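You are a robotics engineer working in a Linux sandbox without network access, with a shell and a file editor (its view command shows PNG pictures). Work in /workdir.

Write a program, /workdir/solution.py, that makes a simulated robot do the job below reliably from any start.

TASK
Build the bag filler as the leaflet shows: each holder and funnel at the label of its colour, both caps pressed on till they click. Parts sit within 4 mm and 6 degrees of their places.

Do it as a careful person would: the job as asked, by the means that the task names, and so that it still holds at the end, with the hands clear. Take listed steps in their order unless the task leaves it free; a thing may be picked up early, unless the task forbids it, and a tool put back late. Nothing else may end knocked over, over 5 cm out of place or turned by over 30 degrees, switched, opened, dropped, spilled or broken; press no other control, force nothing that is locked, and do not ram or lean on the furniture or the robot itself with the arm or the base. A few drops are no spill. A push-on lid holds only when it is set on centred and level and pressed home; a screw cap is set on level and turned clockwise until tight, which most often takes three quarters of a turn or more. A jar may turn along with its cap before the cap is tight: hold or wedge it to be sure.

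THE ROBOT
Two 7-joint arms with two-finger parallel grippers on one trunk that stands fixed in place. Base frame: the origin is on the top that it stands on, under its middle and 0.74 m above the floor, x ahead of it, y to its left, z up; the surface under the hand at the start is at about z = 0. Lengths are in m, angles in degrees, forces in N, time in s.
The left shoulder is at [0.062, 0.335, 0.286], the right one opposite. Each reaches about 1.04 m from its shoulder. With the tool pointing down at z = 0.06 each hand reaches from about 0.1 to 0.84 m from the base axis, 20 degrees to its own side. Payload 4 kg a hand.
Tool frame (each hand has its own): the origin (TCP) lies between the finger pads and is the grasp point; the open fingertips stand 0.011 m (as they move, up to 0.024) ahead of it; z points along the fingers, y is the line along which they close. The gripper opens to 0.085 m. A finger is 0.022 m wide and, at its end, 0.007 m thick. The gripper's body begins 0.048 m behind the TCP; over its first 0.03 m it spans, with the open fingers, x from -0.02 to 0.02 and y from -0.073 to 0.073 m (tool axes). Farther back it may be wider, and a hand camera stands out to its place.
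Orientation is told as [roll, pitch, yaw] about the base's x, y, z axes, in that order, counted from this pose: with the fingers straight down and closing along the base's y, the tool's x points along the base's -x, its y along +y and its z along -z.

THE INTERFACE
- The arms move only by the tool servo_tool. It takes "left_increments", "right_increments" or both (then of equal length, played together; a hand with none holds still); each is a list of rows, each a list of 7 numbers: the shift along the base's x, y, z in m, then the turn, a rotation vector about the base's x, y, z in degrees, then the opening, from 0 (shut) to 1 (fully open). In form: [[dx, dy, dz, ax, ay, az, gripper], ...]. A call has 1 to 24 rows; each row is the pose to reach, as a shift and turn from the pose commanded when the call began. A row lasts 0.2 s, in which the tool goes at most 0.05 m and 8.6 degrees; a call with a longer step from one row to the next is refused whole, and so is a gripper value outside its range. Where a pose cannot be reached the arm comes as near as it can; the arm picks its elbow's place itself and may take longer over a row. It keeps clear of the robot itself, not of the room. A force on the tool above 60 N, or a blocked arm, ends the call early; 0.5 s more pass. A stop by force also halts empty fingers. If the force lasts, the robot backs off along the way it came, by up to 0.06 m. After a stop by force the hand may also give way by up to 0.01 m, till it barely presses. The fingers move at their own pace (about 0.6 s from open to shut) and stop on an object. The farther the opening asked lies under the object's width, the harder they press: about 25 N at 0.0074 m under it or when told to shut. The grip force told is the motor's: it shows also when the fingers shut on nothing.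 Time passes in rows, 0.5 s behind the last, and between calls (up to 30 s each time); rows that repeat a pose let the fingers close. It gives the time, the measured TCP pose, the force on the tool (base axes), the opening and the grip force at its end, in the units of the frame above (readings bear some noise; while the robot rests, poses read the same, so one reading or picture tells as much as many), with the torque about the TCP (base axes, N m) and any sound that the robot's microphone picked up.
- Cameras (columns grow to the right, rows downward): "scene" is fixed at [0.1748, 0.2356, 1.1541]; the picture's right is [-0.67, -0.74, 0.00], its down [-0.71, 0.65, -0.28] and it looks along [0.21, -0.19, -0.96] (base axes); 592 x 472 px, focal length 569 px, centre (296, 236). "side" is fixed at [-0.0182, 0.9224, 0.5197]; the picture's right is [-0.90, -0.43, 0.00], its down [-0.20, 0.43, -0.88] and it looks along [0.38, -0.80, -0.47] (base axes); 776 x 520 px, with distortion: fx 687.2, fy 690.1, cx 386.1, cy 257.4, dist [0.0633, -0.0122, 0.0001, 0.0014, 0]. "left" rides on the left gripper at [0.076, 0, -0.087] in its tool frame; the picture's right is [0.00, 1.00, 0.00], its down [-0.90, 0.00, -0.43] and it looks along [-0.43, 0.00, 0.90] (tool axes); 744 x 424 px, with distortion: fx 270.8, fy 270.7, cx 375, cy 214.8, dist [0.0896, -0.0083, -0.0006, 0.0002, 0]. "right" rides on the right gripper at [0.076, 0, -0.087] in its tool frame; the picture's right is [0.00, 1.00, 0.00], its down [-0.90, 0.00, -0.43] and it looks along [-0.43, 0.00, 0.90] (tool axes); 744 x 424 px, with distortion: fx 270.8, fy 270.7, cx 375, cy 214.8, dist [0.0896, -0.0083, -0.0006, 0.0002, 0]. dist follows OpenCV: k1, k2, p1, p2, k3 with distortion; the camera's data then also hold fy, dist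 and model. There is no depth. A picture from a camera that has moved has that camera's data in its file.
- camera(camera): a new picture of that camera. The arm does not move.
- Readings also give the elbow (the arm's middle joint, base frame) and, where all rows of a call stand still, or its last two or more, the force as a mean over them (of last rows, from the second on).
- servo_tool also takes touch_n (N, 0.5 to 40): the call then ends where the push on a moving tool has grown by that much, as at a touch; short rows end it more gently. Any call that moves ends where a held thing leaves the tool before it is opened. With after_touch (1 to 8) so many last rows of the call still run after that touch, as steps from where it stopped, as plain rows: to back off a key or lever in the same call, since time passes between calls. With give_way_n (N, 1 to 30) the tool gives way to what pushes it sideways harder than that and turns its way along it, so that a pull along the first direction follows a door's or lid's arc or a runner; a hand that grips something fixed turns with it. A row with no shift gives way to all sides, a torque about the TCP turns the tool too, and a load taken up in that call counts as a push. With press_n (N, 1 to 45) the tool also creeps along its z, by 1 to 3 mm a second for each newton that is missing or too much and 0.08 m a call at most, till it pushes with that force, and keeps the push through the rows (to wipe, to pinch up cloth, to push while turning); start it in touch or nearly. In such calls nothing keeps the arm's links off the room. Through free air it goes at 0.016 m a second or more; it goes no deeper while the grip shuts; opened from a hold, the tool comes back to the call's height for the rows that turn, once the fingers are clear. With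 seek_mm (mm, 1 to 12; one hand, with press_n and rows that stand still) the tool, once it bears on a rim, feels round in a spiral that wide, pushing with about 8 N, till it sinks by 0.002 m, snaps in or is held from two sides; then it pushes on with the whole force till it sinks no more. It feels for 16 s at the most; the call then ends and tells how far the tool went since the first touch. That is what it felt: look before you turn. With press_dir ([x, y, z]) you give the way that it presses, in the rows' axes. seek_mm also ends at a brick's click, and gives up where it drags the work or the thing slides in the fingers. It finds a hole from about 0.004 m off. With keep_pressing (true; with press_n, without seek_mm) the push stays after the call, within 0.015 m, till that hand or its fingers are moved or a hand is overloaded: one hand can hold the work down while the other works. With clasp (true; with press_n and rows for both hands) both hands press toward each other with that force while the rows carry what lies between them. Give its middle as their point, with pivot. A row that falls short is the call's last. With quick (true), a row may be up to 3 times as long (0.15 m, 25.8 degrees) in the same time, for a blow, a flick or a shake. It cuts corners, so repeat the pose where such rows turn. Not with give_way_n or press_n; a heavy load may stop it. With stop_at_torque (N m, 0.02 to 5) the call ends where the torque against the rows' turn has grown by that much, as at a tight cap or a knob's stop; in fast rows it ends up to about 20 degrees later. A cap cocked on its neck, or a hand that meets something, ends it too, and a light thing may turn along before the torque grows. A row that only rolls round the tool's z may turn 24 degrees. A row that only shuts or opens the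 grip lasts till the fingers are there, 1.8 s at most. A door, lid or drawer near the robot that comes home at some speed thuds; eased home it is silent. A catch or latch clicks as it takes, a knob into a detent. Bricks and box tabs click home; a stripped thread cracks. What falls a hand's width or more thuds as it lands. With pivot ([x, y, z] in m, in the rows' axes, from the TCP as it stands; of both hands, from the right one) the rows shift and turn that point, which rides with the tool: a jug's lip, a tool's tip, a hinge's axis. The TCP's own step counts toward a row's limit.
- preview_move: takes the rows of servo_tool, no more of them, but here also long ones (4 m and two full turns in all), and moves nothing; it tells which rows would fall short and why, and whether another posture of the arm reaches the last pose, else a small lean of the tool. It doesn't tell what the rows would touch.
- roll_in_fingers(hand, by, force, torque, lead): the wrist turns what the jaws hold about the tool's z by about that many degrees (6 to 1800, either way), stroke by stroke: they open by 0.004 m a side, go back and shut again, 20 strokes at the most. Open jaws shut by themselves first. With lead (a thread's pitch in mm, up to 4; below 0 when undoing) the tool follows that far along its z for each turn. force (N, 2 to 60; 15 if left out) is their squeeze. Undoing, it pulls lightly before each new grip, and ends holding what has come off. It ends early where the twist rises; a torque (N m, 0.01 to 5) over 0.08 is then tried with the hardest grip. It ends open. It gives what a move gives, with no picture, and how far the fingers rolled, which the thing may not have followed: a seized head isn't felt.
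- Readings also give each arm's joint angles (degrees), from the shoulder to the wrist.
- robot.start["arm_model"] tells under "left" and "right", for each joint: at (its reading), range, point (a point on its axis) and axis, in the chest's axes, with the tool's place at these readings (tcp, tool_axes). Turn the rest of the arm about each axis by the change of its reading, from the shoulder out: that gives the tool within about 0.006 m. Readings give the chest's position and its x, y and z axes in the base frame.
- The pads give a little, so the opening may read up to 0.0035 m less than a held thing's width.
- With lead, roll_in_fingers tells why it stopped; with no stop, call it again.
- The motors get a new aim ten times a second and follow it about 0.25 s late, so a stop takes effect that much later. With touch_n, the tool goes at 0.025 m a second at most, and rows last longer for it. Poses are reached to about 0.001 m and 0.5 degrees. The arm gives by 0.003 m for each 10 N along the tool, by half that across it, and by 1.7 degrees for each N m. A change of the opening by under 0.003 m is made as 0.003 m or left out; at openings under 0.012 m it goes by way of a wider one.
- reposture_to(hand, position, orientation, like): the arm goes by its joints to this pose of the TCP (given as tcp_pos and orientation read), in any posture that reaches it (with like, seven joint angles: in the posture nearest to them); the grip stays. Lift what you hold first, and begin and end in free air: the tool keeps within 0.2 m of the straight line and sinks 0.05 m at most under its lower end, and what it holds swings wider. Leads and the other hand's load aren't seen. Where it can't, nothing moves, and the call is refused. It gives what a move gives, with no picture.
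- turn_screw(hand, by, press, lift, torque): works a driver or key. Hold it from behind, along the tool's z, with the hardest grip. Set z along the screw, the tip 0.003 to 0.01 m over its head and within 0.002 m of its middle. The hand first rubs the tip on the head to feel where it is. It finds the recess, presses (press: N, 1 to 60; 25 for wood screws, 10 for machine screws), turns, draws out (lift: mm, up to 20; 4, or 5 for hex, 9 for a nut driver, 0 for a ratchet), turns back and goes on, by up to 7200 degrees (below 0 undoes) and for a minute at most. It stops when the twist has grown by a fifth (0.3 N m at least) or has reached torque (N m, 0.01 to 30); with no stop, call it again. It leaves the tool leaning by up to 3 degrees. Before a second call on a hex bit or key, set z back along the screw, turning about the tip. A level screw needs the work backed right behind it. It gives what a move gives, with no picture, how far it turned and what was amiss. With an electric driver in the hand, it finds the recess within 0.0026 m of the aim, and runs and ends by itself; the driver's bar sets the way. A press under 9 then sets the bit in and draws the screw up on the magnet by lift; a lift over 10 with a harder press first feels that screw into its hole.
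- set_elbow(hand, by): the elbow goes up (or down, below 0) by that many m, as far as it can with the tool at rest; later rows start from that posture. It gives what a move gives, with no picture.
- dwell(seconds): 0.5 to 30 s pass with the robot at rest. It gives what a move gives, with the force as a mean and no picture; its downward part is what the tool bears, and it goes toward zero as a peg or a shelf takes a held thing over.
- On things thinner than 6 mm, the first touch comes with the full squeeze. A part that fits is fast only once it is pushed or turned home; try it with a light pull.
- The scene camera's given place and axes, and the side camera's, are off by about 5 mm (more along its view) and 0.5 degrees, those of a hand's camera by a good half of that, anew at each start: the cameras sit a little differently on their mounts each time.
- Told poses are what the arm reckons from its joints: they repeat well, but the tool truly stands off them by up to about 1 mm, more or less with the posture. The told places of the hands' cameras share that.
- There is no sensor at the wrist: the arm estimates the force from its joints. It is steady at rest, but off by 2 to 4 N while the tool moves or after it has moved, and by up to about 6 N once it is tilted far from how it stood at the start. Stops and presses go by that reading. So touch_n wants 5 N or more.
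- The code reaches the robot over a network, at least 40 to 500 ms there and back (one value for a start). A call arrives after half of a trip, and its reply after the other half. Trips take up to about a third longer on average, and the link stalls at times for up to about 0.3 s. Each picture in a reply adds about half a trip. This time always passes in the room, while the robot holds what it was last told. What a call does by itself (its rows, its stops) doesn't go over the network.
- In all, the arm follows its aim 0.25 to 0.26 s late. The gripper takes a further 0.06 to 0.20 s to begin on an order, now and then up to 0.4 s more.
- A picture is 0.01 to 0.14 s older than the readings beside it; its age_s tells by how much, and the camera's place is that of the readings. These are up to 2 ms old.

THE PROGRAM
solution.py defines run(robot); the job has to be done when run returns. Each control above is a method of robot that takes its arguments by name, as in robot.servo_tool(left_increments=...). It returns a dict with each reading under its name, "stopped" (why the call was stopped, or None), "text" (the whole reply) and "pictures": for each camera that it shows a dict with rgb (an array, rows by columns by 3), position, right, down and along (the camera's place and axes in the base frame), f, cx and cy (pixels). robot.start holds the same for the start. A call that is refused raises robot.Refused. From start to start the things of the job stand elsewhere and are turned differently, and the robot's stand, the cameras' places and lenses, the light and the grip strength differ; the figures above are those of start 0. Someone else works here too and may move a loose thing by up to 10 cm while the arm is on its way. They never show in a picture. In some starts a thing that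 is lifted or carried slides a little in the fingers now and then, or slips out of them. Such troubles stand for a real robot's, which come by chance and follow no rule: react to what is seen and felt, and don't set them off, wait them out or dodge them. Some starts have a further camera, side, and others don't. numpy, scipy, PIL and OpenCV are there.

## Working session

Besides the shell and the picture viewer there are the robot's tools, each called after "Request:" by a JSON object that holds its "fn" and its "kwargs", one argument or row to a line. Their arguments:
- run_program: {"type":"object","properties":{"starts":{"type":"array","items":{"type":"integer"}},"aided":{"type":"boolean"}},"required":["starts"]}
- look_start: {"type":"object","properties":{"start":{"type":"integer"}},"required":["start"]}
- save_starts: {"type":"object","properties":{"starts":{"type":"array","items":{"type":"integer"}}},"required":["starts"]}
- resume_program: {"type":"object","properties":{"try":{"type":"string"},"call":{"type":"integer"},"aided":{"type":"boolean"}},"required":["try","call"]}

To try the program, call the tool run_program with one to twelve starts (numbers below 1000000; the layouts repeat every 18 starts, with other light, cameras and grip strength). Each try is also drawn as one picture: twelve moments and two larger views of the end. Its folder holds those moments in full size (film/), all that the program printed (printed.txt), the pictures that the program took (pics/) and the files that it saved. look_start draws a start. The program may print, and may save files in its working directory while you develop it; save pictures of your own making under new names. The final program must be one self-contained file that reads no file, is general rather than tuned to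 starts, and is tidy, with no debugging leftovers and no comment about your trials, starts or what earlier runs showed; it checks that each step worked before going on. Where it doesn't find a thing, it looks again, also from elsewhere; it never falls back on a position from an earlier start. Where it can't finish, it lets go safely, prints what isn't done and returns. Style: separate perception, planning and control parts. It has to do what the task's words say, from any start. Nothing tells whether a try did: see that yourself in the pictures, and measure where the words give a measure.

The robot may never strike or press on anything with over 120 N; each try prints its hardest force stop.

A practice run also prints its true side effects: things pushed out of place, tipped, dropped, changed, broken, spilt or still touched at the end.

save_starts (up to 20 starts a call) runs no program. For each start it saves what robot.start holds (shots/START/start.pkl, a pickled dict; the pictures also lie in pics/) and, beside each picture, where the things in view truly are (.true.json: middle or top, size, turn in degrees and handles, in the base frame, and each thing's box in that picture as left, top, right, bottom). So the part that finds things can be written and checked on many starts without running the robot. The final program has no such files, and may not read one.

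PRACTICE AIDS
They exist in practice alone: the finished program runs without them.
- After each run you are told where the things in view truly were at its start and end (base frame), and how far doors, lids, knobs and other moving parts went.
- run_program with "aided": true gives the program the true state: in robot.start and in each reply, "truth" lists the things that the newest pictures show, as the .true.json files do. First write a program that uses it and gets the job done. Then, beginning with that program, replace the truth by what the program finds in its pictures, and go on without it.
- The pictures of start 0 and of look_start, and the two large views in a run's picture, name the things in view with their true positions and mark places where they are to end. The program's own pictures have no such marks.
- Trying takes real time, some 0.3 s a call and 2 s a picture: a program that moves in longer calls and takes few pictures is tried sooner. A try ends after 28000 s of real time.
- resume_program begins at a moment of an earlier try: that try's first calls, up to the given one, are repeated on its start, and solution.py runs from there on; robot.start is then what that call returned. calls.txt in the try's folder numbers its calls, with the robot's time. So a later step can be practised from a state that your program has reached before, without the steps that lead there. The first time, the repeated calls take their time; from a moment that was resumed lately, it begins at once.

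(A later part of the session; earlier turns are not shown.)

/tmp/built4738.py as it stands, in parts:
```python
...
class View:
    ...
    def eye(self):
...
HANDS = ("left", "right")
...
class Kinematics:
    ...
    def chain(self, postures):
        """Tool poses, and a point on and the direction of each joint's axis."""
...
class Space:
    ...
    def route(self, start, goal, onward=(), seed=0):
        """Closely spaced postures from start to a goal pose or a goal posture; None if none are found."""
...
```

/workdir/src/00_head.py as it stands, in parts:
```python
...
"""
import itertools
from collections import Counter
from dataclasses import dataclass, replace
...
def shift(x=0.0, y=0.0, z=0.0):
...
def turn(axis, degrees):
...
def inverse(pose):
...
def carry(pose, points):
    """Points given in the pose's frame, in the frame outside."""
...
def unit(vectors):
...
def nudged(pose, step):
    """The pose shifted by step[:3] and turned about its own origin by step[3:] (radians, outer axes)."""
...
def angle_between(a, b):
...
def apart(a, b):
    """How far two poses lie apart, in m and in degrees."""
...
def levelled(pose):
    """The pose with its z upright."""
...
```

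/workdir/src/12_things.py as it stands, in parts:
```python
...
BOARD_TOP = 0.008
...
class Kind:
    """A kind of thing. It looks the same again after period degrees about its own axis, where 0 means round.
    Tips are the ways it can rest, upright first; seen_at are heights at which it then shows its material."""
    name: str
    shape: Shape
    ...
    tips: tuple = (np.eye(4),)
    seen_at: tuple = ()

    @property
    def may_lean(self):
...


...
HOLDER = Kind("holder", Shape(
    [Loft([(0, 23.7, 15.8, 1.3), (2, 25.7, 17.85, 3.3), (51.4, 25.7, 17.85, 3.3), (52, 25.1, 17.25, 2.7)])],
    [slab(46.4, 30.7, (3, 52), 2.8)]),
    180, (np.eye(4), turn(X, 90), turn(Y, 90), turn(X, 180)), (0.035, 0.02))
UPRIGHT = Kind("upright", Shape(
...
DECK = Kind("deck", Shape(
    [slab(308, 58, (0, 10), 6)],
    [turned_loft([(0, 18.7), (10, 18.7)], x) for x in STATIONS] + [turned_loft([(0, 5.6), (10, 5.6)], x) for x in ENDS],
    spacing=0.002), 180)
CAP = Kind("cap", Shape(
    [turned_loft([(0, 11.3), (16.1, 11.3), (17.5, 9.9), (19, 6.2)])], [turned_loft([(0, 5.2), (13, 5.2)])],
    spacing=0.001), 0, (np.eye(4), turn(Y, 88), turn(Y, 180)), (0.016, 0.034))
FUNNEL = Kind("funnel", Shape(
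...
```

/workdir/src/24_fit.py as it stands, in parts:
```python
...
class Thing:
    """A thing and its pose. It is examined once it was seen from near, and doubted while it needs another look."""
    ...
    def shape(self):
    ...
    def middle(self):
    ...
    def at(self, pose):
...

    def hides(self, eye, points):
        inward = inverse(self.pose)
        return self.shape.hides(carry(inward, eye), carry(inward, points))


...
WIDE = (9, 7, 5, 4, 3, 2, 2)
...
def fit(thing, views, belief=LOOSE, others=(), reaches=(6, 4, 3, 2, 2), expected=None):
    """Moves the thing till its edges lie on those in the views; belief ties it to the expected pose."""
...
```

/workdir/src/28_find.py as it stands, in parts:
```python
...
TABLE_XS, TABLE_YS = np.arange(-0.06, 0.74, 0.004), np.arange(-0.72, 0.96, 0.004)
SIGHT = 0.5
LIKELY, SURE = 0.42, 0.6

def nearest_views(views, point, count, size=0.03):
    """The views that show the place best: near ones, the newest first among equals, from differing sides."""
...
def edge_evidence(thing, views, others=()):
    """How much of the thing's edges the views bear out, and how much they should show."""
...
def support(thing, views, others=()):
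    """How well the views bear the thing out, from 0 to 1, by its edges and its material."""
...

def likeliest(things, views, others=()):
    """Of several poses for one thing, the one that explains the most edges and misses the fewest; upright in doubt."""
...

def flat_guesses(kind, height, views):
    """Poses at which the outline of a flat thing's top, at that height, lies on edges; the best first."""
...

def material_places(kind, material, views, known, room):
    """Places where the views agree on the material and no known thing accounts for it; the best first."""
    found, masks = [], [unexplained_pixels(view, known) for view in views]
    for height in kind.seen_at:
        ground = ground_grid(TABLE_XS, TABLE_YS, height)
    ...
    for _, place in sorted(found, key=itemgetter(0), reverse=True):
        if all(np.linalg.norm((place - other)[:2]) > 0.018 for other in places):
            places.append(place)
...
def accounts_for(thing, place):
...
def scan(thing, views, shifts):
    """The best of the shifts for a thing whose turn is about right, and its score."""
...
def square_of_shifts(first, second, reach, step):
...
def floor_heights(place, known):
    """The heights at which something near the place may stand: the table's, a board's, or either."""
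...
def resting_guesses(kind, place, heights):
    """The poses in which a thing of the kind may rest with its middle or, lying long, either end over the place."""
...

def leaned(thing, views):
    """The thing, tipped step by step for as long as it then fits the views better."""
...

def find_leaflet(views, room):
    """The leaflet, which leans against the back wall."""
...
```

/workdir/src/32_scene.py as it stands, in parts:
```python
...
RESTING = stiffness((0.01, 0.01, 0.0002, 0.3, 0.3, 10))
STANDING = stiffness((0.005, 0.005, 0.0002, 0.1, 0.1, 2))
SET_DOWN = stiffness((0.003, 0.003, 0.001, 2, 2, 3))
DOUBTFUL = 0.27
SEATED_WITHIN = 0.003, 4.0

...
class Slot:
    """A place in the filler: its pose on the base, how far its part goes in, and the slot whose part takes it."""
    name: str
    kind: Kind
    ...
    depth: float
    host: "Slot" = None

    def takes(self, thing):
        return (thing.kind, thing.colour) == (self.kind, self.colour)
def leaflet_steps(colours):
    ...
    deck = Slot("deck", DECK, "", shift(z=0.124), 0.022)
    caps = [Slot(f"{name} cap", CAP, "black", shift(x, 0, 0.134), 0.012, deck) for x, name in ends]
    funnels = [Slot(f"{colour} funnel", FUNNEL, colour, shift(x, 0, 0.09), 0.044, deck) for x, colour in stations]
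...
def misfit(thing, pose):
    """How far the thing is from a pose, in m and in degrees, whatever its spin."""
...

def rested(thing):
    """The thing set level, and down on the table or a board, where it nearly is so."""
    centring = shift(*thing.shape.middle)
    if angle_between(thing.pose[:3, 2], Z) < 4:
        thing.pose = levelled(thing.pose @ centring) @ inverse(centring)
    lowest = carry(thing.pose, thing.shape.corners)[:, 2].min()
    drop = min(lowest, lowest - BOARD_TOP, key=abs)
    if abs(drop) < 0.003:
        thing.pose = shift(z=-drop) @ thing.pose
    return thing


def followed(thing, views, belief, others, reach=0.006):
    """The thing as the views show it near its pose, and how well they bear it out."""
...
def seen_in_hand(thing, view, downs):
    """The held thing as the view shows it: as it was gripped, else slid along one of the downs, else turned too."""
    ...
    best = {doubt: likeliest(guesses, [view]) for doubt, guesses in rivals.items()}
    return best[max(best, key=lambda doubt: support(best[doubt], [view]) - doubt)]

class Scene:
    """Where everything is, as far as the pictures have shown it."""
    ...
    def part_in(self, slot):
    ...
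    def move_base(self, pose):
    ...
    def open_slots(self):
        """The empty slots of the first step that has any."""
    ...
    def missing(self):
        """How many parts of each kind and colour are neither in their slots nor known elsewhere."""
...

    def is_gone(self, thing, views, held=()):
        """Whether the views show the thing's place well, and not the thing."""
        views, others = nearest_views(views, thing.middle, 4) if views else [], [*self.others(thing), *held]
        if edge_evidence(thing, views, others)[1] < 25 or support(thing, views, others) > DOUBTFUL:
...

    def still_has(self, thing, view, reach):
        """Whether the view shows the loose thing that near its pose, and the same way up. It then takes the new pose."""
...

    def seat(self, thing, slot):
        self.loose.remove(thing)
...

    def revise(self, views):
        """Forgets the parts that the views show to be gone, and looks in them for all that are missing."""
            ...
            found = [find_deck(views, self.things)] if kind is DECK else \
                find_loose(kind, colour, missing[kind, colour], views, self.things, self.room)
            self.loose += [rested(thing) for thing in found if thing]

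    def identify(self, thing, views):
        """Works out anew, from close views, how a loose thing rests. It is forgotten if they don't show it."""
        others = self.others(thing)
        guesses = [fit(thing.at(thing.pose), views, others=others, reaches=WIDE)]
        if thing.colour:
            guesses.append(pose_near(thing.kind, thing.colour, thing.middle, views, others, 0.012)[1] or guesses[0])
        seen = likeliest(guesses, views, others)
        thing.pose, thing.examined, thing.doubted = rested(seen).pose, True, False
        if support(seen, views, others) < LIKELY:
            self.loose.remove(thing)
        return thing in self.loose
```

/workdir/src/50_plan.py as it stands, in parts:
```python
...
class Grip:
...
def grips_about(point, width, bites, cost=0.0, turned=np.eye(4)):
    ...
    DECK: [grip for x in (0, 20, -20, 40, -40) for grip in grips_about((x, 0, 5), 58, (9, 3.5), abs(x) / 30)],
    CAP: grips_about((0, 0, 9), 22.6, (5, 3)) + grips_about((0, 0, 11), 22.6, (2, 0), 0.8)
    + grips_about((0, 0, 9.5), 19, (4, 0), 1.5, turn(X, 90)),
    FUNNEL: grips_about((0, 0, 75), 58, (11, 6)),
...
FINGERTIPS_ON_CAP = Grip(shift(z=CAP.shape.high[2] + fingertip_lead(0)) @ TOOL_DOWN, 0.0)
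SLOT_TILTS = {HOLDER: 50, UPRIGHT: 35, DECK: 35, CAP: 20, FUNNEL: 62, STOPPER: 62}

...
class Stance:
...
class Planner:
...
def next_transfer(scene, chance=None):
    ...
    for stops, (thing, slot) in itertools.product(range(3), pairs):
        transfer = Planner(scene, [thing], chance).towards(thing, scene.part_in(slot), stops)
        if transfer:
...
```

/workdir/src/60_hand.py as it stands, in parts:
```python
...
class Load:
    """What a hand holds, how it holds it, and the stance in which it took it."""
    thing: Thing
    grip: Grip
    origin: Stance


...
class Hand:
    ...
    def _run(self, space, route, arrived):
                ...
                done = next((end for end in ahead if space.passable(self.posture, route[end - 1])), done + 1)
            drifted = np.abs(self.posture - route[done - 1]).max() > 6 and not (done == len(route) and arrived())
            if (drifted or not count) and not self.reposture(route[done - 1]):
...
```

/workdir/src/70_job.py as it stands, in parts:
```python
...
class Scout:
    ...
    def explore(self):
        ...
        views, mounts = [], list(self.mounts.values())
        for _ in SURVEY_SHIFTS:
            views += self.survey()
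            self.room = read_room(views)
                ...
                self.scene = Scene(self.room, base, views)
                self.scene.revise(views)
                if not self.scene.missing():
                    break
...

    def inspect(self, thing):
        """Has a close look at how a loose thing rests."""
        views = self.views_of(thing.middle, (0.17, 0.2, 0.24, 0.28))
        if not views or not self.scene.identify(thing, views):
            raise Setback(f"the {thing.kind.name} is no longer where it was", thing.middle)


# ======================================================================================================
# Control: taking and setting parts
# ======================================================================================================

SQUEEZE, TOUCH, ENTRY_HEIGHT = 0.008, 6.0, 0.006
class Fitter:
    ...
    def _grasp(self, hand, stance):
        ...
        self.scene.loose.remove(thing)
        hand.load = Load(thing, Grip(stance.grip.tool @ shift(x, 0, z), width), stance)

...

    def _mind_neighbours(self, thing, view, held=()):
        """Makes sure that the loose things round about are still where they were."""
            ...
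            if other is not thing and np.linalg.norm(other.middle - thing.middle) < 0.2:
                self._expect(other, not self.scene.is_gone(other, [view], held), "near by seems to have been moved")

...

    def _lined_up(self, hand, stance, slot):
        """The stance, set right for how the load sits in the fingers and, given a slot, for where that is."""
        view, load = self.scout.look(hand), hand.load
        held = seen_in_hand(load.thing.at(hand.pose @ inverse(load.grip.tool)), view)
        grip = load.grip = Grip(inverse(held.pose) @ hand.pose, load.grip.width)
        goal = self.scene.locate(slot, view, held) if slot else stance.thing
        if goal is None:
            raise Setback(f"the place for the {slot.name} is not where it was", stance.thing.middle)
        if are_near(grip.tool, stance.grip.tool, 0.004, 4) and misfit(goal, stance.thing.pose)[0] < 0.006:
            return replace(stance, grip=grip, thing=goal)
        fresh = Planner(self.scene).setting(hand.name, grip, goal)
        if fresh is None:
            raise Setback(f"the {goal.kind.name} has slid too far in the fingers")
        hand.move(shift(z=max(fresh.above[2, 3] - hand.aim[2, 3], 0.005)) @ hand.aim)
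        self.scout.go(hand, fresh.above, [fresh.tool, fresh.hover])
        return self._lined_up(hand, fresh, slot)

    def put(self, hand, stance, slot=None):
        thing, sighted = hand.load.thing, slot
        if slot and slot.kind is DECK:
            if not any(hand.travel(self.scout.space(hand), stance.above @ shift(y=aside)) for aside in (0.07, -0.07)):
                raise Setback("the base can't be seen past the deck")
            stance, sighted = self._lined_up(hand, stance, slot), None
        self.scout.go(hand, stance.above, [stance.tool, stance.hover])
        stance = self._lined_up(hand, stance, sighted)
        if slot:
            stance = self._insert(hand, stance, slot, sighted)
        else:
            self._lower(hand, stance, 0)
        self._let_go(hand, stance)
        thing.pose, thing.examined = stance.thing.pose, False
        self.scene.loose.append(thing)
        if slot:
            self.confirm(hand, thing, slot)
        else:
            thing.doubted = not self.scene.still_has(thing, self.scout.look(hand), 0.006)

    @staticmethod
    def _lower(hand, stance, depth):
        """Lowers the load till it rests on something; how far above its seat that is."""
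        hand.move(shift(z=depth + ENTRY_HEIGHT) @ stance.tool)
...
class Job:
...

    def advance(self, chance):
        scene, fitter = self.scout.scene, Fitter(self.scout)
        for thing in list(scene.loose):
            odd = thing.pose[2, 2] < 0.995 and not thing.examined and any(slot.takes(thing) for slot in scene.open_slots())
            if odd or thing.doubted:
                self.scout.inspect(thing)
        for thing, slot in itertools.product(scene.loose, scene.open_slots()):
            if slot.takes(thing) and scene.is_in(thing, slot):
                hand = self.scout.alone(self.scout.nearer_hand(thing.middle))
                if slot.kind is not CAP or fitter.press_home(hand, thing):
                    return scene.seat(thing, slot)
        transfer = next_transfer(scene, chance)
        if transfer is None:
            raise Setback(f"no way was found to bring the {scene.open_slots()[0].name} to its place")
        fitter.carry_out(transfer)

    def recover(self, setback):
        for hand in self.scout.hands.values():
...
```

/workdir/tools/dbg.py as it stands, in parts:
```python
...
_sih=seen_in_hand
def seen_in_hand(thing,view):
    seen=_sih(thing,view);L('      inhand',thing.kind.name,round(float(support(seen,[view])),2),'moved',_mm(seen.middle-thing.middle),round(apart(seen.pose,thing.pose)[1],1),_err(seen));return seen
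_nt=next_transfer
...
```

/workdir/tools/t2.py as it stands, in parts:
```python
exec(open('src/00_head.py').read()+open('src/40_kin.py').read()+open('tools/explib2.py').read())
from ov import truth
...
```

View /workdir/view/a.png

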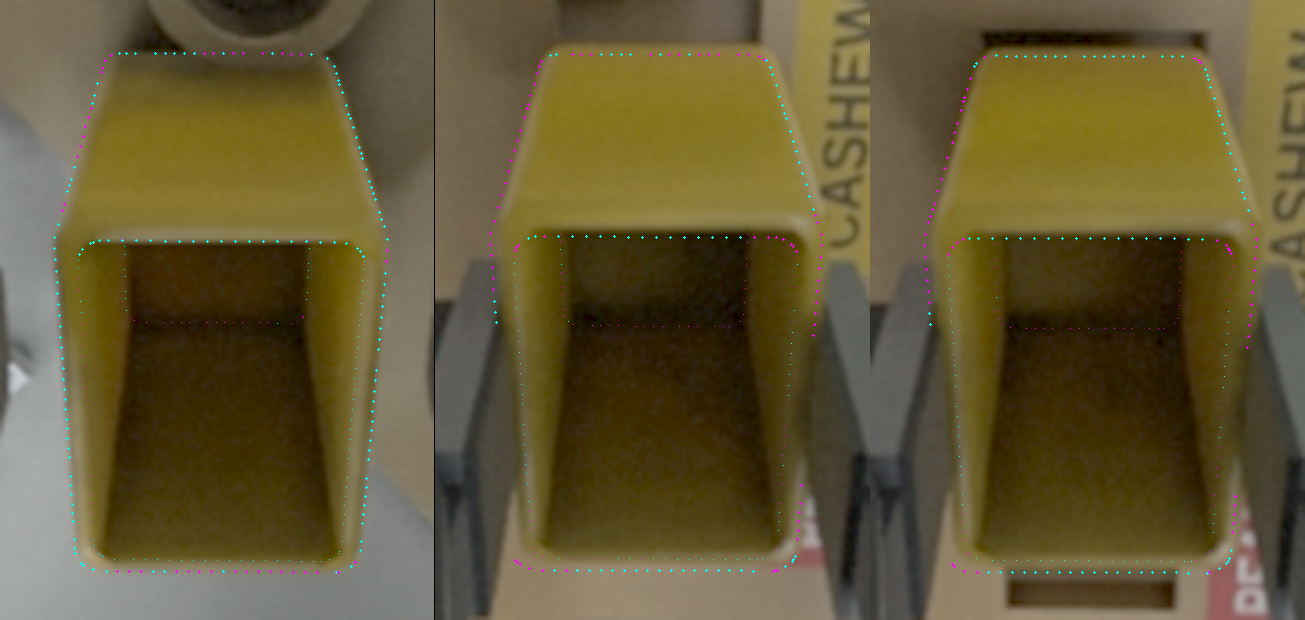

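```bash
cd /workdir; cat > tools/ed.py <<'E'
def sub(f,a,b):
    f='/workdir/src/'+f;s=open(f).read();assert s.count(a)==1,(f,a,s.count(a));open(f,'w').write(s.replace(a,b))
def between(f,a,b,new):
    f='/workdir/src/'+f;s=open(f).read();assert s.count(a)==1,(f,a,s.count(a));i=s.index(a);j=s.index(b,i+1) if b else len(s);open(f,'w').write(s[:i]+new+s[j:])
E
cd tools; python3 - <<'E'
from ed import *
# ---- models
sub('12_things.py','''    Tips are the ways it can rest, upright first; seen_at are heights at which it then shows its material."""''',
'''    Tips are the ways it can rest, upright first; seen_at are heights at which it then shows its material.
    Flips are the turns about its y axis after which it has much the same outline."""''')
sub('12_things.py','''    seen_at: tuple = ()
''','''    seen_at: tuple = ()
    flips: tuple = ()
''')
sub('12_things.py',"(0.035, 0.02))","(0.035, 0.02), (90, 180, 270))")
sub('12_things.py',"(0.016, 0.034))","(0.016, 0.034), (180,))")
sub('24_fit.py','''    def hides(self, eye, points):
        inward''','''    def turned(self, about):
        """The thing turned about its middle, by a rotation vector in degrees."""
        centring = shift(*self.shape.middle)
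        return self.at(nudged(self.pose @ centring, np.r_[0, 0, 0, np.radians(about)]) @ inverse(centring))

    def flipped(self):
        return [self.turned(degrees * self.pose[:3, 1]) for degrees in self.kind.flips]

    def hides(self, eye, points):
        inward''')
# ---- finder
between('28_find.py','def likeliest','def flat_guesses','''def likeliest(things, views, others=(), upright_first=False):
    """Of several poses for one thing, the one that explains the most edges and misses the fewest."""
    def merit(thing):
        earned, possible = edge_evidence(thing, views, others)
        return earned * (1 + upright_first * np.interp(thing.pose[2, 2], (-1, 0, 1), (-0.12, 0, 0.04))) - 0.35 * possible
    return max(things, key=merit)


''')
sub('28_find.py','def material_places(kind, material, views, known, room):','def material_places(kind, material, heights, views, known, room):')
sub('28_find.py','for height in kind.seen_at:','for height in heights:')
between('28_find.py','def leaned','def find_leaflet','''def tumbled_guesses(kind, place):
    """Poses of a thing of the kind, turned in every way, with its middle or, if it is long, either end at the place."""
    for tilt, spin in itertools.product(range(0, 91 if kind.flips else 181, 18), range(0, kind.period or 1, 22)):
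        yaws = np.linspace(0, 360, int(20 * np.sin(np.radians(tilt))) + 1, endpoint=False)
        for yaw, offset in itertools.product(yaws, (0,) if kind.may_lean else (-0.018, 0.018)):
            yield shift(*place) @ turn(Z, yaw) @ turn(Y, tilt) @ turn(Z, spin) @ shift(*offset * Z - kind.shape.middle)


def cube_of_shifts(reach, step):
    return np.array(list(itertools.product(np.arange(-reach, reach + step / 2, step), repeat=3)))


def leaned(thing, views):
    """The thing, tipped step by step for as long as it then fits the views better."""
    shifts = cube_of_shifts(0.002, 0.002)
    score, pose = scan(thing, views, shifts)
    for degrees in (9, 9, 5):
        tipped = [thing.at(pose).turned(degrees * axis) for axis in np.vstack([np.eye(3), -np.eye(3)])]
        score, pose = max([(score, pose)] + [scan(other, views, shifts) for other in tipped], key=itemgetter(0))
    return thing.at(pose)


def promising(things, views, shifts, count):
    """The best few of many guesses for one thing, each shifted to where it fits best, and each pointing its own way."""
    rough, chosen = sorted((scan(thing, views, shifts) for thing in things), key=itemgetter(0), reverse=True), []
    for score, pose in rough:
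        if len(chosen) < count and score > max(0.75 * rough[0][0], 0.3) and all(
                angle_between(pose[:3, 2], other.pose[:3, 2]) > 25 for other in chosen):
            chosen.append(things[0].at(pose))
    return chosen


def resting_near(kind, colour, place, views, known, reach=0.024):
    """Poses in which the views may show a thing of that kind near the place, on the table or a board."""
    guesses = [Thing(kind, pose, colour) for pose in resting_guesses(kind, place, floor_heights(place, known))]
    things = promising(guesses, views[:4], square_of_shifts(X, Y, reach, 0.003), 6)
    things += [leaned(thing, views[:4]) for thing in things if kind.may_lean and thing.pose[2, 2] > -0.5]
    return [fit(thing, views, others=known) for thing in things]


def tumbled_near(kind, colour, place, views, known):
    """Poses in which the views may show a thing of that kind near the place, whatever holds it up."""
    guesses = [Thing(kind, pose, colour) for pose in tumbled_guesses(kind, place)]
    things = [leaned(thing, views[:4]) for thing in promising(guesses, views[:4], cube_of_shifts(0.0175, 0.0035), 8)]
    return [fit(way, views, others=known, reaches=WIDE) for thing in things for way in (thing, *thing.flipped())]


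def find_loose(kind, colour, count, views, known, room, anyhow=False):
    """Up to that many things of a kind that are not among the known ones; if asked, also ones that have tumbled."""
    found = []
    searches = [(resting_near, kind.seen_at, 4 * count + 3), (tumbled_near, ANY_HEIGHTS, 3)]
    for poses_near, heights, tries in searches[:1 + anyhow]:
        for place in material_places(kind, colour, heights, views, known, room):
            sure = [thing for score, thing in found if score > SURE]
            if len(sure) >= count or not tries:
                break
            if not any(accounts_for(thing, place) for thing in known + sure):
                tries, near = tries - 1, nearest_views(views, place, 6)
                things = near and poses_near(kind, colour, place, near, known + sure)
                thing = things and likeliest(things, near, known + sure, upright_first=True)
                if thing and not any(accounts_for(other, thing.middle) for other in known + sure):
                    found.append((support(thing, near, known + sure), thing))
    things = []
    for score, thing in sorted(found, key=itemgetter(0), reverse=True):
        if score > LIKELY and not any(accounts_for(other, thing.middle) for other in things):
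            things.append(thing)
    return things[:count]


''')
sub('28_find.py','SIGHT = 0.5\n','ANY_HEIGHTS, SIGHT = np.arange(0.015, 0.2, 0.014), 0.5\n')
sub('28_find.py','np.linalg.norm((place - other)[:2]) > 0.018 for','np.linalg.norm((place - other) * [1, 1, 0.25]) > 0.018 for')
# ---- scene
f='32_scene.py'
sub(f,'''    return best[max(best, key=lambda doubt: support(best[doubt], [view]) - doubt)]''',
'''    return best[max(best, key=lambda doubt: max(support(best[doubt], [view]) - doubt, DOUBTFUL))]''')
sub(f,'''    """A place in the filler: its pose on the base, how far its part goes in, and the slot whose part takes it."""''',
'''    """A place in the filler: its pose on the base, how far its part goes in, and the slot whose part takes it.
    A part that has to be pressed home is let go that much short of its place."""''')
sub(f,'''    host: "Slot" = None
''','''    host: "Slot" = None
    short: float = 0.0
''')
sub(f,"shift(x, 0, 0.134), 0.012, deck)","shift(x, 0, 0.134), 0.007, deck, 0.005)")
between(f,'    def still_has','    def seat(','''    def shows(self, thing, view, belief):
        """The thing as the view shows it near its pose; None if it isn't there, or seems another way round."""
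        others = self.others(thing)
        score, seen = followed(thing, [view], belief, others)
        rivals = [fit(rival, [view], belief, others) for rival in seen.flipped() if thing.kind is HOLDER and not thing.examined]
        return seen if score > LIKELY and likeliest([seen, *rivals], [view], others) is seen else None

    def still_has(self, thing, view, reach):
        """Whether the view shows the loose thing that near its pose. It then takes the new pose."""
        seen = self.shows(thing, view, RESTING)
        if seen is None or misfit(seen, thing.pose)[0] > reach:
            return False
        thing.pose = seen.pose
        return True

    def goal(self, slot):
        """The slot's part where it is to be let go."""
        return Thing(slot.kind, shift(z=slot.short) @ self.base.pose @ slot.pose, slot.colour)

    def locate(self, slot, view, held):
        """The slot's goal, going by the view of what takes its part; None if that doesn't show."""
        host = self.seated.get(slot.host, self.base)
        score, seen = followed(host, [view], STANDING, [*self.others(host), held])
        if score < LIKELY:
            return None
        if host is self.base:
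            self.move_base(seen.pose)
            return self.goal(slot)
        host.pose = seen.pose
        return self.goal(slot).at(shift(z=slot.short) @ levelled(host.pose @ inverse(slot.host.pose) @ slot.pose))

    def is_in(self, thing, slot):
        metres, degrees = misfit(thing, self.part_in(slot).pose)
        return slot.takes(thing) and metres < SEATED_METRES + slot.short and degrees < SEATED_DEGREES * (2 if slot.short else 1)

    def sits_in(self, thing, slot, view):
        """Whether the view shows the thing, which was just set there, in the slot."""
        seen = self.shows(thing, view, SET_DOWN)
        thing.pose = (seen or thing).pose
        return seen is not None and self.is_in(thing, slot)

''')
sub(f,"SEATED_WITHIN = 0.003, 4.0","SEATED_METRES, SEATED_DEGREES = 0.003, 4.0")
sub(f,"    def revise(self, views):","    def revise(self, views, anyhow=True):")
sub(f,"views, self.things, self.room)","views, self.things, self.room, anyhow)")
between(f,'    def identify',None,'''    def identify(self, thing, views):
        """Works out anew, from close views, how a loose thing rests. It is forgotten if they don't show it."""
        others, seen = self.others(thing), thing
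        if views:
            guesses = [fit(thing.at(thing.pose), views, others=others, reaches=WIDE)]
            if thing.colour:
                guesses += resting_near(thing.kind, thing.colour, thing.middle, views, others, 0.012)
                if max(support(guess, views, others) for guess in guesses) < SURE:
                    guesses += tumbled_near(thing.kind, thing.colour, thing.middle, views, others)
            seen = likeliest(guesses, views, others)
            seen = likeliest([seen] + [fit(rival, views, others=others) for rival in seen.flipped()], views, others)
        thing.pose, thing.examined, thing.doubted = rested(seen).pose, True, False
        if support(seen, views, others) < LIKELY:
            self.loose.remove(thing)
        return thing in self.loose
''')
between(f,'def rested','def followed','''def rested(thing):
    """The thing set level, and down on the table or a board, where it nearly is so."""
    lean = angle_between(thing.pose[:3, 2], Z)
    if lean < 4:
        thing.pose = thing.turned(lean * unit(np.cross(thing.pose[:3, 2], Z))).pose
    lowest = carry(thing.pose, thing.shape.corners)[:, 2].min()
    drop = min(lowest, lowest - BOARD_TOP, key=abs)
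    if abs(drop) < 0.003:
        thing.pose = shift(z=-drop) @ thing.pose
    return thing


''')
# ---- planner
f='50_plan.py'
sub(f,"towards(thing, scene.part_in(slot), stops)","towards(thing, scene.goal(slot), stops)")
sub(f,"CAP: 20,","CAP: 68,")
sub(f,"""    CAP: grips_about((0, 0, 9), 22.6, (5, 3)) + grips_about((0, 0, 11), 22.6, (2, 0), 0.8)
""","""    CAP: grips_about((0, 0, 9), 22.6, (6.5, 4.5, 2.5)) + grips_about((0, 0, 11), 22.6, (2, 0), 1.5)
""")
sub(f,"grips_about((0, 0, 9.5), 19, (4, 0), 1.5, turn(X, 90))","grips_about((0, 0, 9.5), 19, (7, 3), 1.5, turn(X, 90))")
# ---- hand
f='60_hand.py'
sub(f,'''    """What a hand holds, how it holds it, and the stance in which it took it."""
    thing: Thing
    grip: Grip
    origin: Stance
''','''    """What a hand holds, how it holds it now, and the stance in which it took it."""
    thing: Thing
    grip: Grip
    origin: Stance
''')
sub(f,"drifted = np.abs(self.posture - route[done - 1]).max() > 6 and not (done == len(route) and arrived())",
"drifted = not arrived() if done == len(route) else np.abs(self.posture - route[done - 1]).max() > 6")
# ---- job
f='70_job.py'
sub(f,'''        for _ in SURVEY_SHIFTS:
            views += self.survey()''','''        for attempt in range(len(SURVEY_SHIFTS)):
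            views += self.survey()''')
sub(f,'''                self.scene.revise(views)
                if not self''','''                self.scene.revise(views, anyhow=attempt > 0)
                if not self''')
between(f,'    def inspect','# =====','''    def inspect(self, thing):
        """Has a close look, from all round, at how a loose thing rests."""
        views, first = [], self.nearer_hand(thing.middle)
        for name in (first, other_hand(first)):
            if len(views) < 3:
                views += self.views_of(thing.middle, (0.16, 0.19, 0.23, 0.28), (-130, -45, 45, 130), name)
        if not self.scene.identify(thing, views):
            raise Setback(f"the {thing.kind.name} is no longer where it was", thing.middle)


''')
sub(f,"hand.load = Load(thing, Grip(stance.grip.tool @ shift(x, 0, z), width), stance)",
"""grip = Grip(stance.grip.tool @ shift(x, 0, z), width)
        hand.load = Load(thing, grip, replace(stance, grip=grip, thing=thing.at(thing.pose)))""")
sub(f,"def _mind_neighbours(self, thing, view, held=()):","def _mind_neighbours(self, thing, view):")
sub(f,"is_gone(other, [view], held)","is_gone(other, [view])")
sub('32_scene.py',"def is_gone(self, thing, views, held=()):","def is_gone(self, thing, views):")
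sub('32_scene.py',"[*self.others(thing), *held]","self.others(thing)")
between(f,'    def _lined_up','# =====','''    def _lined_up(self, hand, stance, slot):
        """The stance, set right for how the load sits in the fingers and, given a slot, for where that is."""
        view, load = self.scout.look(hand), hand.load
        downs = [-Z, -hand.pose[:3, :3] @ load.origin.tool[2, :3]]
        held = seen_in_hand(load.thing.at(hand.pose @ inverse(load.origin.grip.tool)), view,
                            downs[:1 + (angle_between(*downs) > 10)])
        grip = load.grip = Grip(inverse(held.pose) @ hand.pose, load.grip.width)
        goal = self.scene.locate(slot, view, held) if slot else stance.thing
        if goal is None:
            raise Setback(f"the place for the {slot.name} is not where it was", stance.thing.middle)
        lined = replace(stance, grip=grip, thing=goal)
        dx, dy, dz = lined.tool[:3, 3] - stance.tool[:3, 3]
        if np.hypot(dx, dy) < 0.006 and dz > -0.008 and apart(lined.tool, stance.tool)[1] < 5:
            return lined
        fresh = Planner(self.scene).setting(hand.name, grip, goal)
        if fresh is None:
            raise Setback(f"the {goal.kind.name} has moved too far in the fingers")
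        hand.move(shift(z=max(fresh.above[2, 3] - hand.aim[2, 3], 0.005)) @ hand.aim)
        self.scout.go(hand, fresh.above, [fresh.tool, fresh.hover])
        return fresh

    def put(self, hand, stance, slot=None):
        thing, sighted = hand.load.thing, slot
        if slot and slot.kind is DECK:
            if not any(hand.travel(self.scout.space(hand), stance.above @ shift(y=aside)) for aside in (0.07, -0.07)):
                raise Setback("the base can't be seen past the deck")
            stance, sighted = self._lined_up(hand, stance, slot), None
        self.scout.go(hand, stance.above, [stance.tool, stance.hover])
        stance = self._lined_up(hand, stance, sighted)
        if slot:
            stance = self._insert(hand, stance, slot, sighted)
        else:
            self._lower(hand, stance, 0)
        self._release(hand, stance, stance.thing.pose)
        if slot:
            self.confirm(hand, thing, slot)
        else:
            thing.doubted = not self.scene.still_has(thing, self.scout.look(hand), 0.006)

    def _release(self, hand, stance, pose):
        """Lets go of the load, which stays at that pose but is doubted till it has been seen there."""
        thing = hand.load.thing
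        thing.pose, thing.examined, thing.doubted = pose, False, True
        self.scene.loose.append(thing)
        self._let_go(hand, stance)

    @staticmethod
    def _lower(hand, stance, depth):
        """Lowers the load till it rests on something; how far above its goal that is."""
        hand.move(shift(z=depth + ENTRY_HEIGHT) @ stance.tool)
        hand.feel(shift(z=-0.01) @ stance.tool, 0.002, TOUCH)
        return hand.pose[2, 3] - stance.tool[2, 3]

    def _insert(self, hand, stance, slot, sighted):
        """Lowers the load into the slot; where it lands on the rim, the hand feels round for the way in."""
        for spiral in (3, 5, 5):
            hand.move(shift(z=slot.depth + ENTRY_HEIGHT) @ stance.tool)
            stance = self._lined_up(hand, stance, sighted)
            if self._lower(hand, stance, slot.depth) > SEATED_METRES:
                hand.press(9, seek_mm=spiral)
            if hand.pose[2, 3] - stance.tool[2, 3] < min(slot.depth / 2, 0.008):
                return stance
            hand.feel(shift(z=stance.tool[2, 3] + slot.depth + ENTRY_HEIGHT - hand.aim[2, 3]) @ hand.aim, 0.004, 2 * TOUCH)
        raise Setback(f"the {slot.name} would not go in")

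    def confirm(self, hand, thing, slot):
        """Sees that the thing sits in the slot."""
        self._expect(thing, self.scene.sits_in(thing, slot, self.scout.look(hand)), "doesn't sit right in its place")
        self.seat(thing, slot, [hand.name, other_hand(hand.name)])

    def seat(self, thing, slot, names):
        """Counts the thing as in its place; a cap only once one of the hands has pressed it home."""
        if slot.short:
            planner, cap = Planner(self.scene, [thing]), thing.at(levelled(thing.pose))
            stance = next(filter(None, (planner.setting(name, FINGERTIPS_ON_CAP, cap, 10) for name in names)), None)
            self._expect(thing, stance and self._press_home(stance, self.scene.part_in(slot)), "would not click on")
        self.scene.seat(thing, slot)

    def _press_home(self, stance, seated):
        """Presses on a cap with the shut fingertips; whether it clicked, or is home already."""
        hand = self.scout.alone(stance.hand)
        self.scout.go(hand, stance.hover, [stance.tool])
        hand.set_opening(0)
        hand.move(shift(z=0.008) @ stance.tool)
        hand.snapped = False
        hand.feel(shift(z=-0.008) @ stance.tool, 0.002, TOUCH)
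        for newtons in (24, 40):
            if not hand.snapped:
                hand.press(newtons)
        height = hand.pose[2, 3] - (seated.pose @ FINGERTIPS_ON_CAP.tool)[2, 3]
        hand.move(stance.hover)
        return hand.snapped or abs(height) < 0.002

    def unload(self, hand):
        """Sets what the hand holds back where it was taken, or else at a free spot, or else down as it is."""
        load, planner = hand.load, Planner(self.scene)
        hand.feel(shift(z=0.03) @ hand.aim, 0.005, 2 * TOUCH)
        places = itertools.chain([load.origin.thing], planner.rests(load.thing, hand.name))
        stance = next(filter(None, (planner.setting(hand.name, load.grip, place) for place in places)), None)
        with contextlib.suppress(Setback):
            if stance:
                self.put(hand, stance)
        if hand.load:
            hand.travel(self.scout.space(hand), shift(z=0.03) @ load.origin.above)
            hand.feel(shift(z=-hand.aim[2, 3]) @ hand.aim, 0.005, TOUCH)
            self._release(hand, load.origin, hand.pose @ inverse(load.grip.tool))


''')
between(f,'    def advance','    def recover','''    def advance(self, chance):
        """Takes the job one step on: a closer look where one is needed, then one part into its slot or towards it."""
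        scene, fitter = self.scout.scene, Fitter(self.scout)
        for thing in list(scene.loose):
            slots = [slot for slot in scene.open_slots() if slot.takes(thing)]
            odd = slots and thing.pose[2, 2] < 0.995 or any(scene.is_in(thing, slot) for slot in slots)
            if thing.doubted or odd and not thing.examined:
                self.scout.inspect(thing)
        for thing, slot in itertools.product(scene.loose, scene.open_slots()):
            if scene.is_in(thing, slot):
                return fitter.seat(thing, slot, HANDS)
        transfer = next_transfer(scene, chance)
        if transfer is None:
            raise Setback(f"no way was found to bring the {scene.open_slots()[0].name} to its place")
        return fitter.carry_out(transfer)

''')
sub('00_head.py','import itertools\n','import contextlib\nimport itertools\n')
E
sed -i 's/^def seen_in_hand(thing,view):/def seen_in_hand(thing,view,downs):/; s/seen=_sih(thing,view);/seen=_sih(thing,view,downs);/' dbg.py
cat >> dbg.py <<'E'
_idf=Scene.identify
def _idf2(s,thing,views):
    t0=time.process_time();r=_idf(s,thing,views);L('IDENT',thing.kind.name,r,len(views),'views',thing.middle.round(3),'sup %.2f'%support(thing,views,s.others(thing)),_err(thing),'cpu %.0f'%(time.process_time()-t0));return r
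Scene.identify=_idf2
_rev=Scene.revise
def _rev2(s,views,anyhow=True):
    t0=time.process_time();old=list(s.things);_rev(s,views,anyhow)
    L('REVISE',len(views),'views cpu %.0f'%(time.process_time()-t0),'gone',[t.kind.name for t in old if t not in s.things],'new',[(t.kind.name,t.middle.round(3).tolist(),round(float(support(t,nearest_views(views,t.middle,6),s.others(t))),2),_err(t)) for t in s.things if t not in old][:3 if len(old)>4 else 0],'missing',[k.name for k,_ in s.missing()])
Scene.revise=_rev2
E
cd ..; tools/build.sh; cat tools/t_find2.py | head -40; grep -n "pose_near" -r src tools/*.py
```

```text
2393 solution.py
from pl import *
U=np.array([1000]*3+[57.3]*3)
def near(T,p,name=None):
    t=min((t for t in T if 'board' not in t['name'] and (name is None or kind_of(t) is name)),key=lambda t:np.linalg.norm(np.subtract(t['centre'],p)));return t,np.subtract(p,t['centre'])*1000
def data(s):
    V,mounts=views_of(sorted(glob.glob(f'runs/0[01][90]_start{s}/log.pkl'))[-1]);return V,[v for v in V if v.tag=='survey'],all_truth(V),mounts
if __name__=='__main__':
  for s in map(int,sys.argv[1:]):
    V,S,T,mounts=data(s);t0=time.time()
    lf=[t for t in T if 'leaflet' in t['name']][0]
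    room=M.Room(M.find_wall(S,M.X,(0.56,0.9)),-M.find_wall(S,-M.Y,(0.42,0.95)))
    base=M.find_base(S);M.calibrate(base,[v for v in V if v.tag in('survey','base')],list(mounts.values()))
    things=[base]+[M.fit(M.Thing(k,M.flat_guesses(k,0.008,S)[0]),S,M.FLAT,[base]) for k in M.BOARDS]
    things.append(M.find_deck(S,things));things.append(M.find_leaflet(S,room))
    err=[int(min([np.linalg.norm((t.middle-u['centre'])[:2]) for u in T if kind_of(u) is t.kind]or[-.001])*1000) for t in things]
    sc,order=M.label_colours(base,S)
    print('==',s,'room',round(room.back,3),round(room.side,3),err,[round(float(M.support(t,S,things)),2) for t in things],round(sc,2),''.join(c[0] for c in order),round(time.time()-t0,1))
    for kind,m,n in ((M.UPRIGHT,'brown',2),*[(k,c,1) for k in (M.FUNNEL,M.HOLDER) for c in M.COLOURS],(M.CAP,'black',2),(M.STOPPER,'white',3)):
        t0=time.time();F=M.find_loose(kind,m,n,S,things,room);things+=F;out=[]
        for t in F:
            u,d=near(T,t.middle,kind);tl=M.angle_between(t.pose[:3,2],M.Z);bad=np.linalg.norm(d[:2])>5 or abs(tl-u['tilt'])>4
            out.append(f"{M.support(t,M.nearest_views(S,t.middle,6),things):.2f}"[1:]+(f" BAD{np.round(d).astype(int).tolist()}t{tl:.0f}/{u['tilt']}" if bad else ''))
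        print(kind.name[0]+m[0],*out,'MISSING'*(len(F)<n),end='|')
    print()
    pickle.dump(dict(room=(room.back,room.side),things=[(t.kind.name,t.pose,t.colour) for t in things],mounts=mounts),open(f'/workdir/view/scene{s}.pkl','wb'))
def saved(s):
    V,S,T,mounts=data(s);d=pickle.load(open(f'/workdir/view/scene{s}.pkl','rb'))
    for h in mounts: mounts[h][:]=d['mounts'][h]
    K={k.name:k for k in vars(M).values() if isinstance(k,M.Kind)}
    return V,S,T,[M.Thing(K[n],p,c) for n,p,c in d['things']],M.Room(*d['room'])
```

```bash
cd /workdir; wc -l src/*.py; ls runs | tail -20; cat tools/build.sh; cat tools/dbg.py
```

```text
   140 src/00_head.py
   105 src/10_shapes.py
    65 src/12_things.py
   154 src/20_view.py
   148 src/24_fit.py
   320 src/28_find.py
    38 src/30_room.py
   223 src/32_scene.py
   319 src/40_kin.py
   279 src/50_plan.py
   179 src/60_hand.py
   362 src/70_job.py
  2332 total
009_start2
009_start5
009_start7
010_start1
010_start11
010_start13
010_start14
010_start15
010_start16
010_start17
010_start3
010_start4
010_start6
010_start8
010_start9
011_start1
012_start1
013_start1
014_start1
014_start5
#!/bin/bash
cd /workdir; if [ "$1" = final ]; then cat src/*.py > solution.py; else cat src/*.py tools/dbg.py $1 > solution.py; fi; python3 -m py_compile solution.py && wc -l solution.py


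# ---------------- development hooks (not part of the final file)
import pickle,time,traceback
_LOG=open('log.txt','w');_VIEWS=[];_S={'truth':[],'n':0,'job':None,'t0':time.time()}
def L(*a): print(*a,file=_LOG,flush=True)
def _mm(v): return np.round(np.asarray(v)*1000,1).tolist()
_KN={'filler base':BASE,'funnel deck':DECK,'locking cap':CAP,'upright':UPRIGHT,'stopper':STOPPER}
def _err(thing):
    c=[t for t in _S['truth'] if (_KN.get(t['name']) or {'holder':HOLDER,'funnel':FUNNEL}.get(t['name'].split()[-1])) is thing.kind]
    if not c: return ''
    t=min(c,key=lambda t:np.linalg.norm(thing.middle-t['centre']))
    return f"err{_mm(thing.middle-t['centre'])} tilt {angle_between(thing.pose[:3,2],Z):.1f}/{t['tilt']}"+(f" dyaw {(heading(thing.pose[:,0])-t['yaw']+90)%180-90:.1f}" if thing.kind.period else '')
_call=Link.call
def _logged(s,c,**a):
    t=s.readings['time'];_S['n']+=1;h=a.get('hand') or ('left' if 'left_increments' in a else 'right')
    try: o=_call(s,c,**a)
    except s.robot.Refused as e: L('   REFUSED',c,str(e)[:200]);raise
    L('  ',_S['n'],c[:5],h[0],len(a.get(h+'_increments',[])),{k:v for k,v in a.items() if 'incr' not in k and k not in('hand','position','orientation','like')} or '',f"t{o['time']:.0f}",_mm(o[h+'_tcp_pos']),'F',o[h+'_force'],'w',round(o[h+'_grip_width']*1000,1),(o['stopped'] or '').split(': ',1)[-1].replace('the force on the tool changed by as much as was asked','TOUCH').split('; the comm')[0][:150],{k:v for k,v in o.items() if k not in _KEYS and 'allow' not in k and 'mean' not in k and 'stopped' not in k and 'so far' not in k} or '')
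    return o
Link.call=_logged
def _look(s,hand):
    o=s.link.robot.camera(camera=hand.name);_S['n']+=1;_S['truth']=o.get('truth') or [];p=o['pictures'][hand.name]
    _VIEWS.append(dict(n=_S['n'],tag=traceback.extract_stack()[-2].name,hand=hand.name,pic={**p,'rgb':cv2.imencode('.png',np.asarray(p['rgb'],np.uint8))[1]},truth=o.get('truth'),w=hand.opening,tool=hand.pose,mount=s.mounts[hand.name].copy(),
        things=[(t.kind.name,t.pose.copy(),t.colour) for t in s.scene.things] if s.scene else [],load=hand.load and (hand.load.thing.kind.name,hand.pose@inverse(hand.load.grip.tool),hand.load.thing.colour)))
    L('  ',_S['n'],'LOOK',hand.name[0],'view',len(_VIEWS)-1,_VIEWS[-1]['tag'])
    return View(p,s.mounts[hand.name],hand.opening)
Scout.look=_look
def _wrap(name):
    f=globals()[name]
    def g(thing,*a,**k):
        sc,seen=f(thing,*a,**k);L('     ',name,thing.kind.name,round(float(sc),2),'moved',_mm(seen.middle-thing.middle),round(apart(seen.pose,thing.pose)[1],1),_err(seen));return sc,seen
    globals()[name]=g
_wrap('followed')
_sih=seen_in_hand
def seen_in_hand(thing,view,downs):
    seen=_sih(thing,view,downs);L('      inhand',thing.kind.name,round(float(support(seen,[view])),2),'moved',_mm(seen.middle-thing.middle),round(apart(seen.pose,thing.pose)[1],1),_err(seen));return seen
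_nt=next_transfer
def next_transfer(scene,chance=None):
    t0=time.process_time();tr=_nt(scene,chance)
    if tr: a,b=tr.taking,tr.setting;L('PLAN call',_S['n'],tr.thing.colour,tr.thing.kind.name,tr.thing.middle.round(3),'->',tr.slot.name if tr.slot else b.thing.middle.round(3),a.hand,'grip',GRIPS[a.thing.kind].index(a.grip)//24,f"tilts {tilts_of(a.tool):.0f}/{tilts_of(b.tool):.0f} cpu {time.process_time()-t0:.0f} real {time.time()-_S['t0']:.0f}")
    return tr
_si=Setback.__init__
def _si2(s,r,place=None): _si(s,r,place);L('SETBACK',r)
Setback.__init__=_si2
_run=run
def run(robot):
    global _KEYS
    _KEYS=set(robot.start)
    try: _run(robot)
    finally:
        pickle.dump(_VIEWS,open('views.pkl','wb'));print('calls',_S['n'],'views',len(_VIEWS),'cpu',round(time.process_time()),'real',round(time.time()-_S['t0']))
_idf=Scene.identify
def _idf2(s,thing,views):
    t0=time.process_time();r=_idf(s,thing,views);L('IDENT',thing.kind.name,r,len(views),'views',thing.middle.round(3),'sup %.2f'%support(thing,views,s.others(thing)),_err(thing),'cpu %.0f'%(time.process_time()-t0));return r
Scene.identify=_idf2
_rev=Scene.revise
def _rev2(s,views,anyhow=True):
    t0=time.process_time();old=list(s.things);_rev(s,views,anyhow)
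    L('REVISE',len(views),'views cpu %.0f'%(time.process_time()-t0),'gone',[t.kind.name for t in old if t not in s.things],'new',[(t.kind.name,t.middle.round(3).tolist(),round(float(support(t,nearest_views(views,t.middle,6),s.others(t))),2),_err(t)) for t in s.things if t not in old][:3 if len(old)>4 else 0],'missing',[k.name for k,_ in s.missing()])
Scene.revise=_rev2
```

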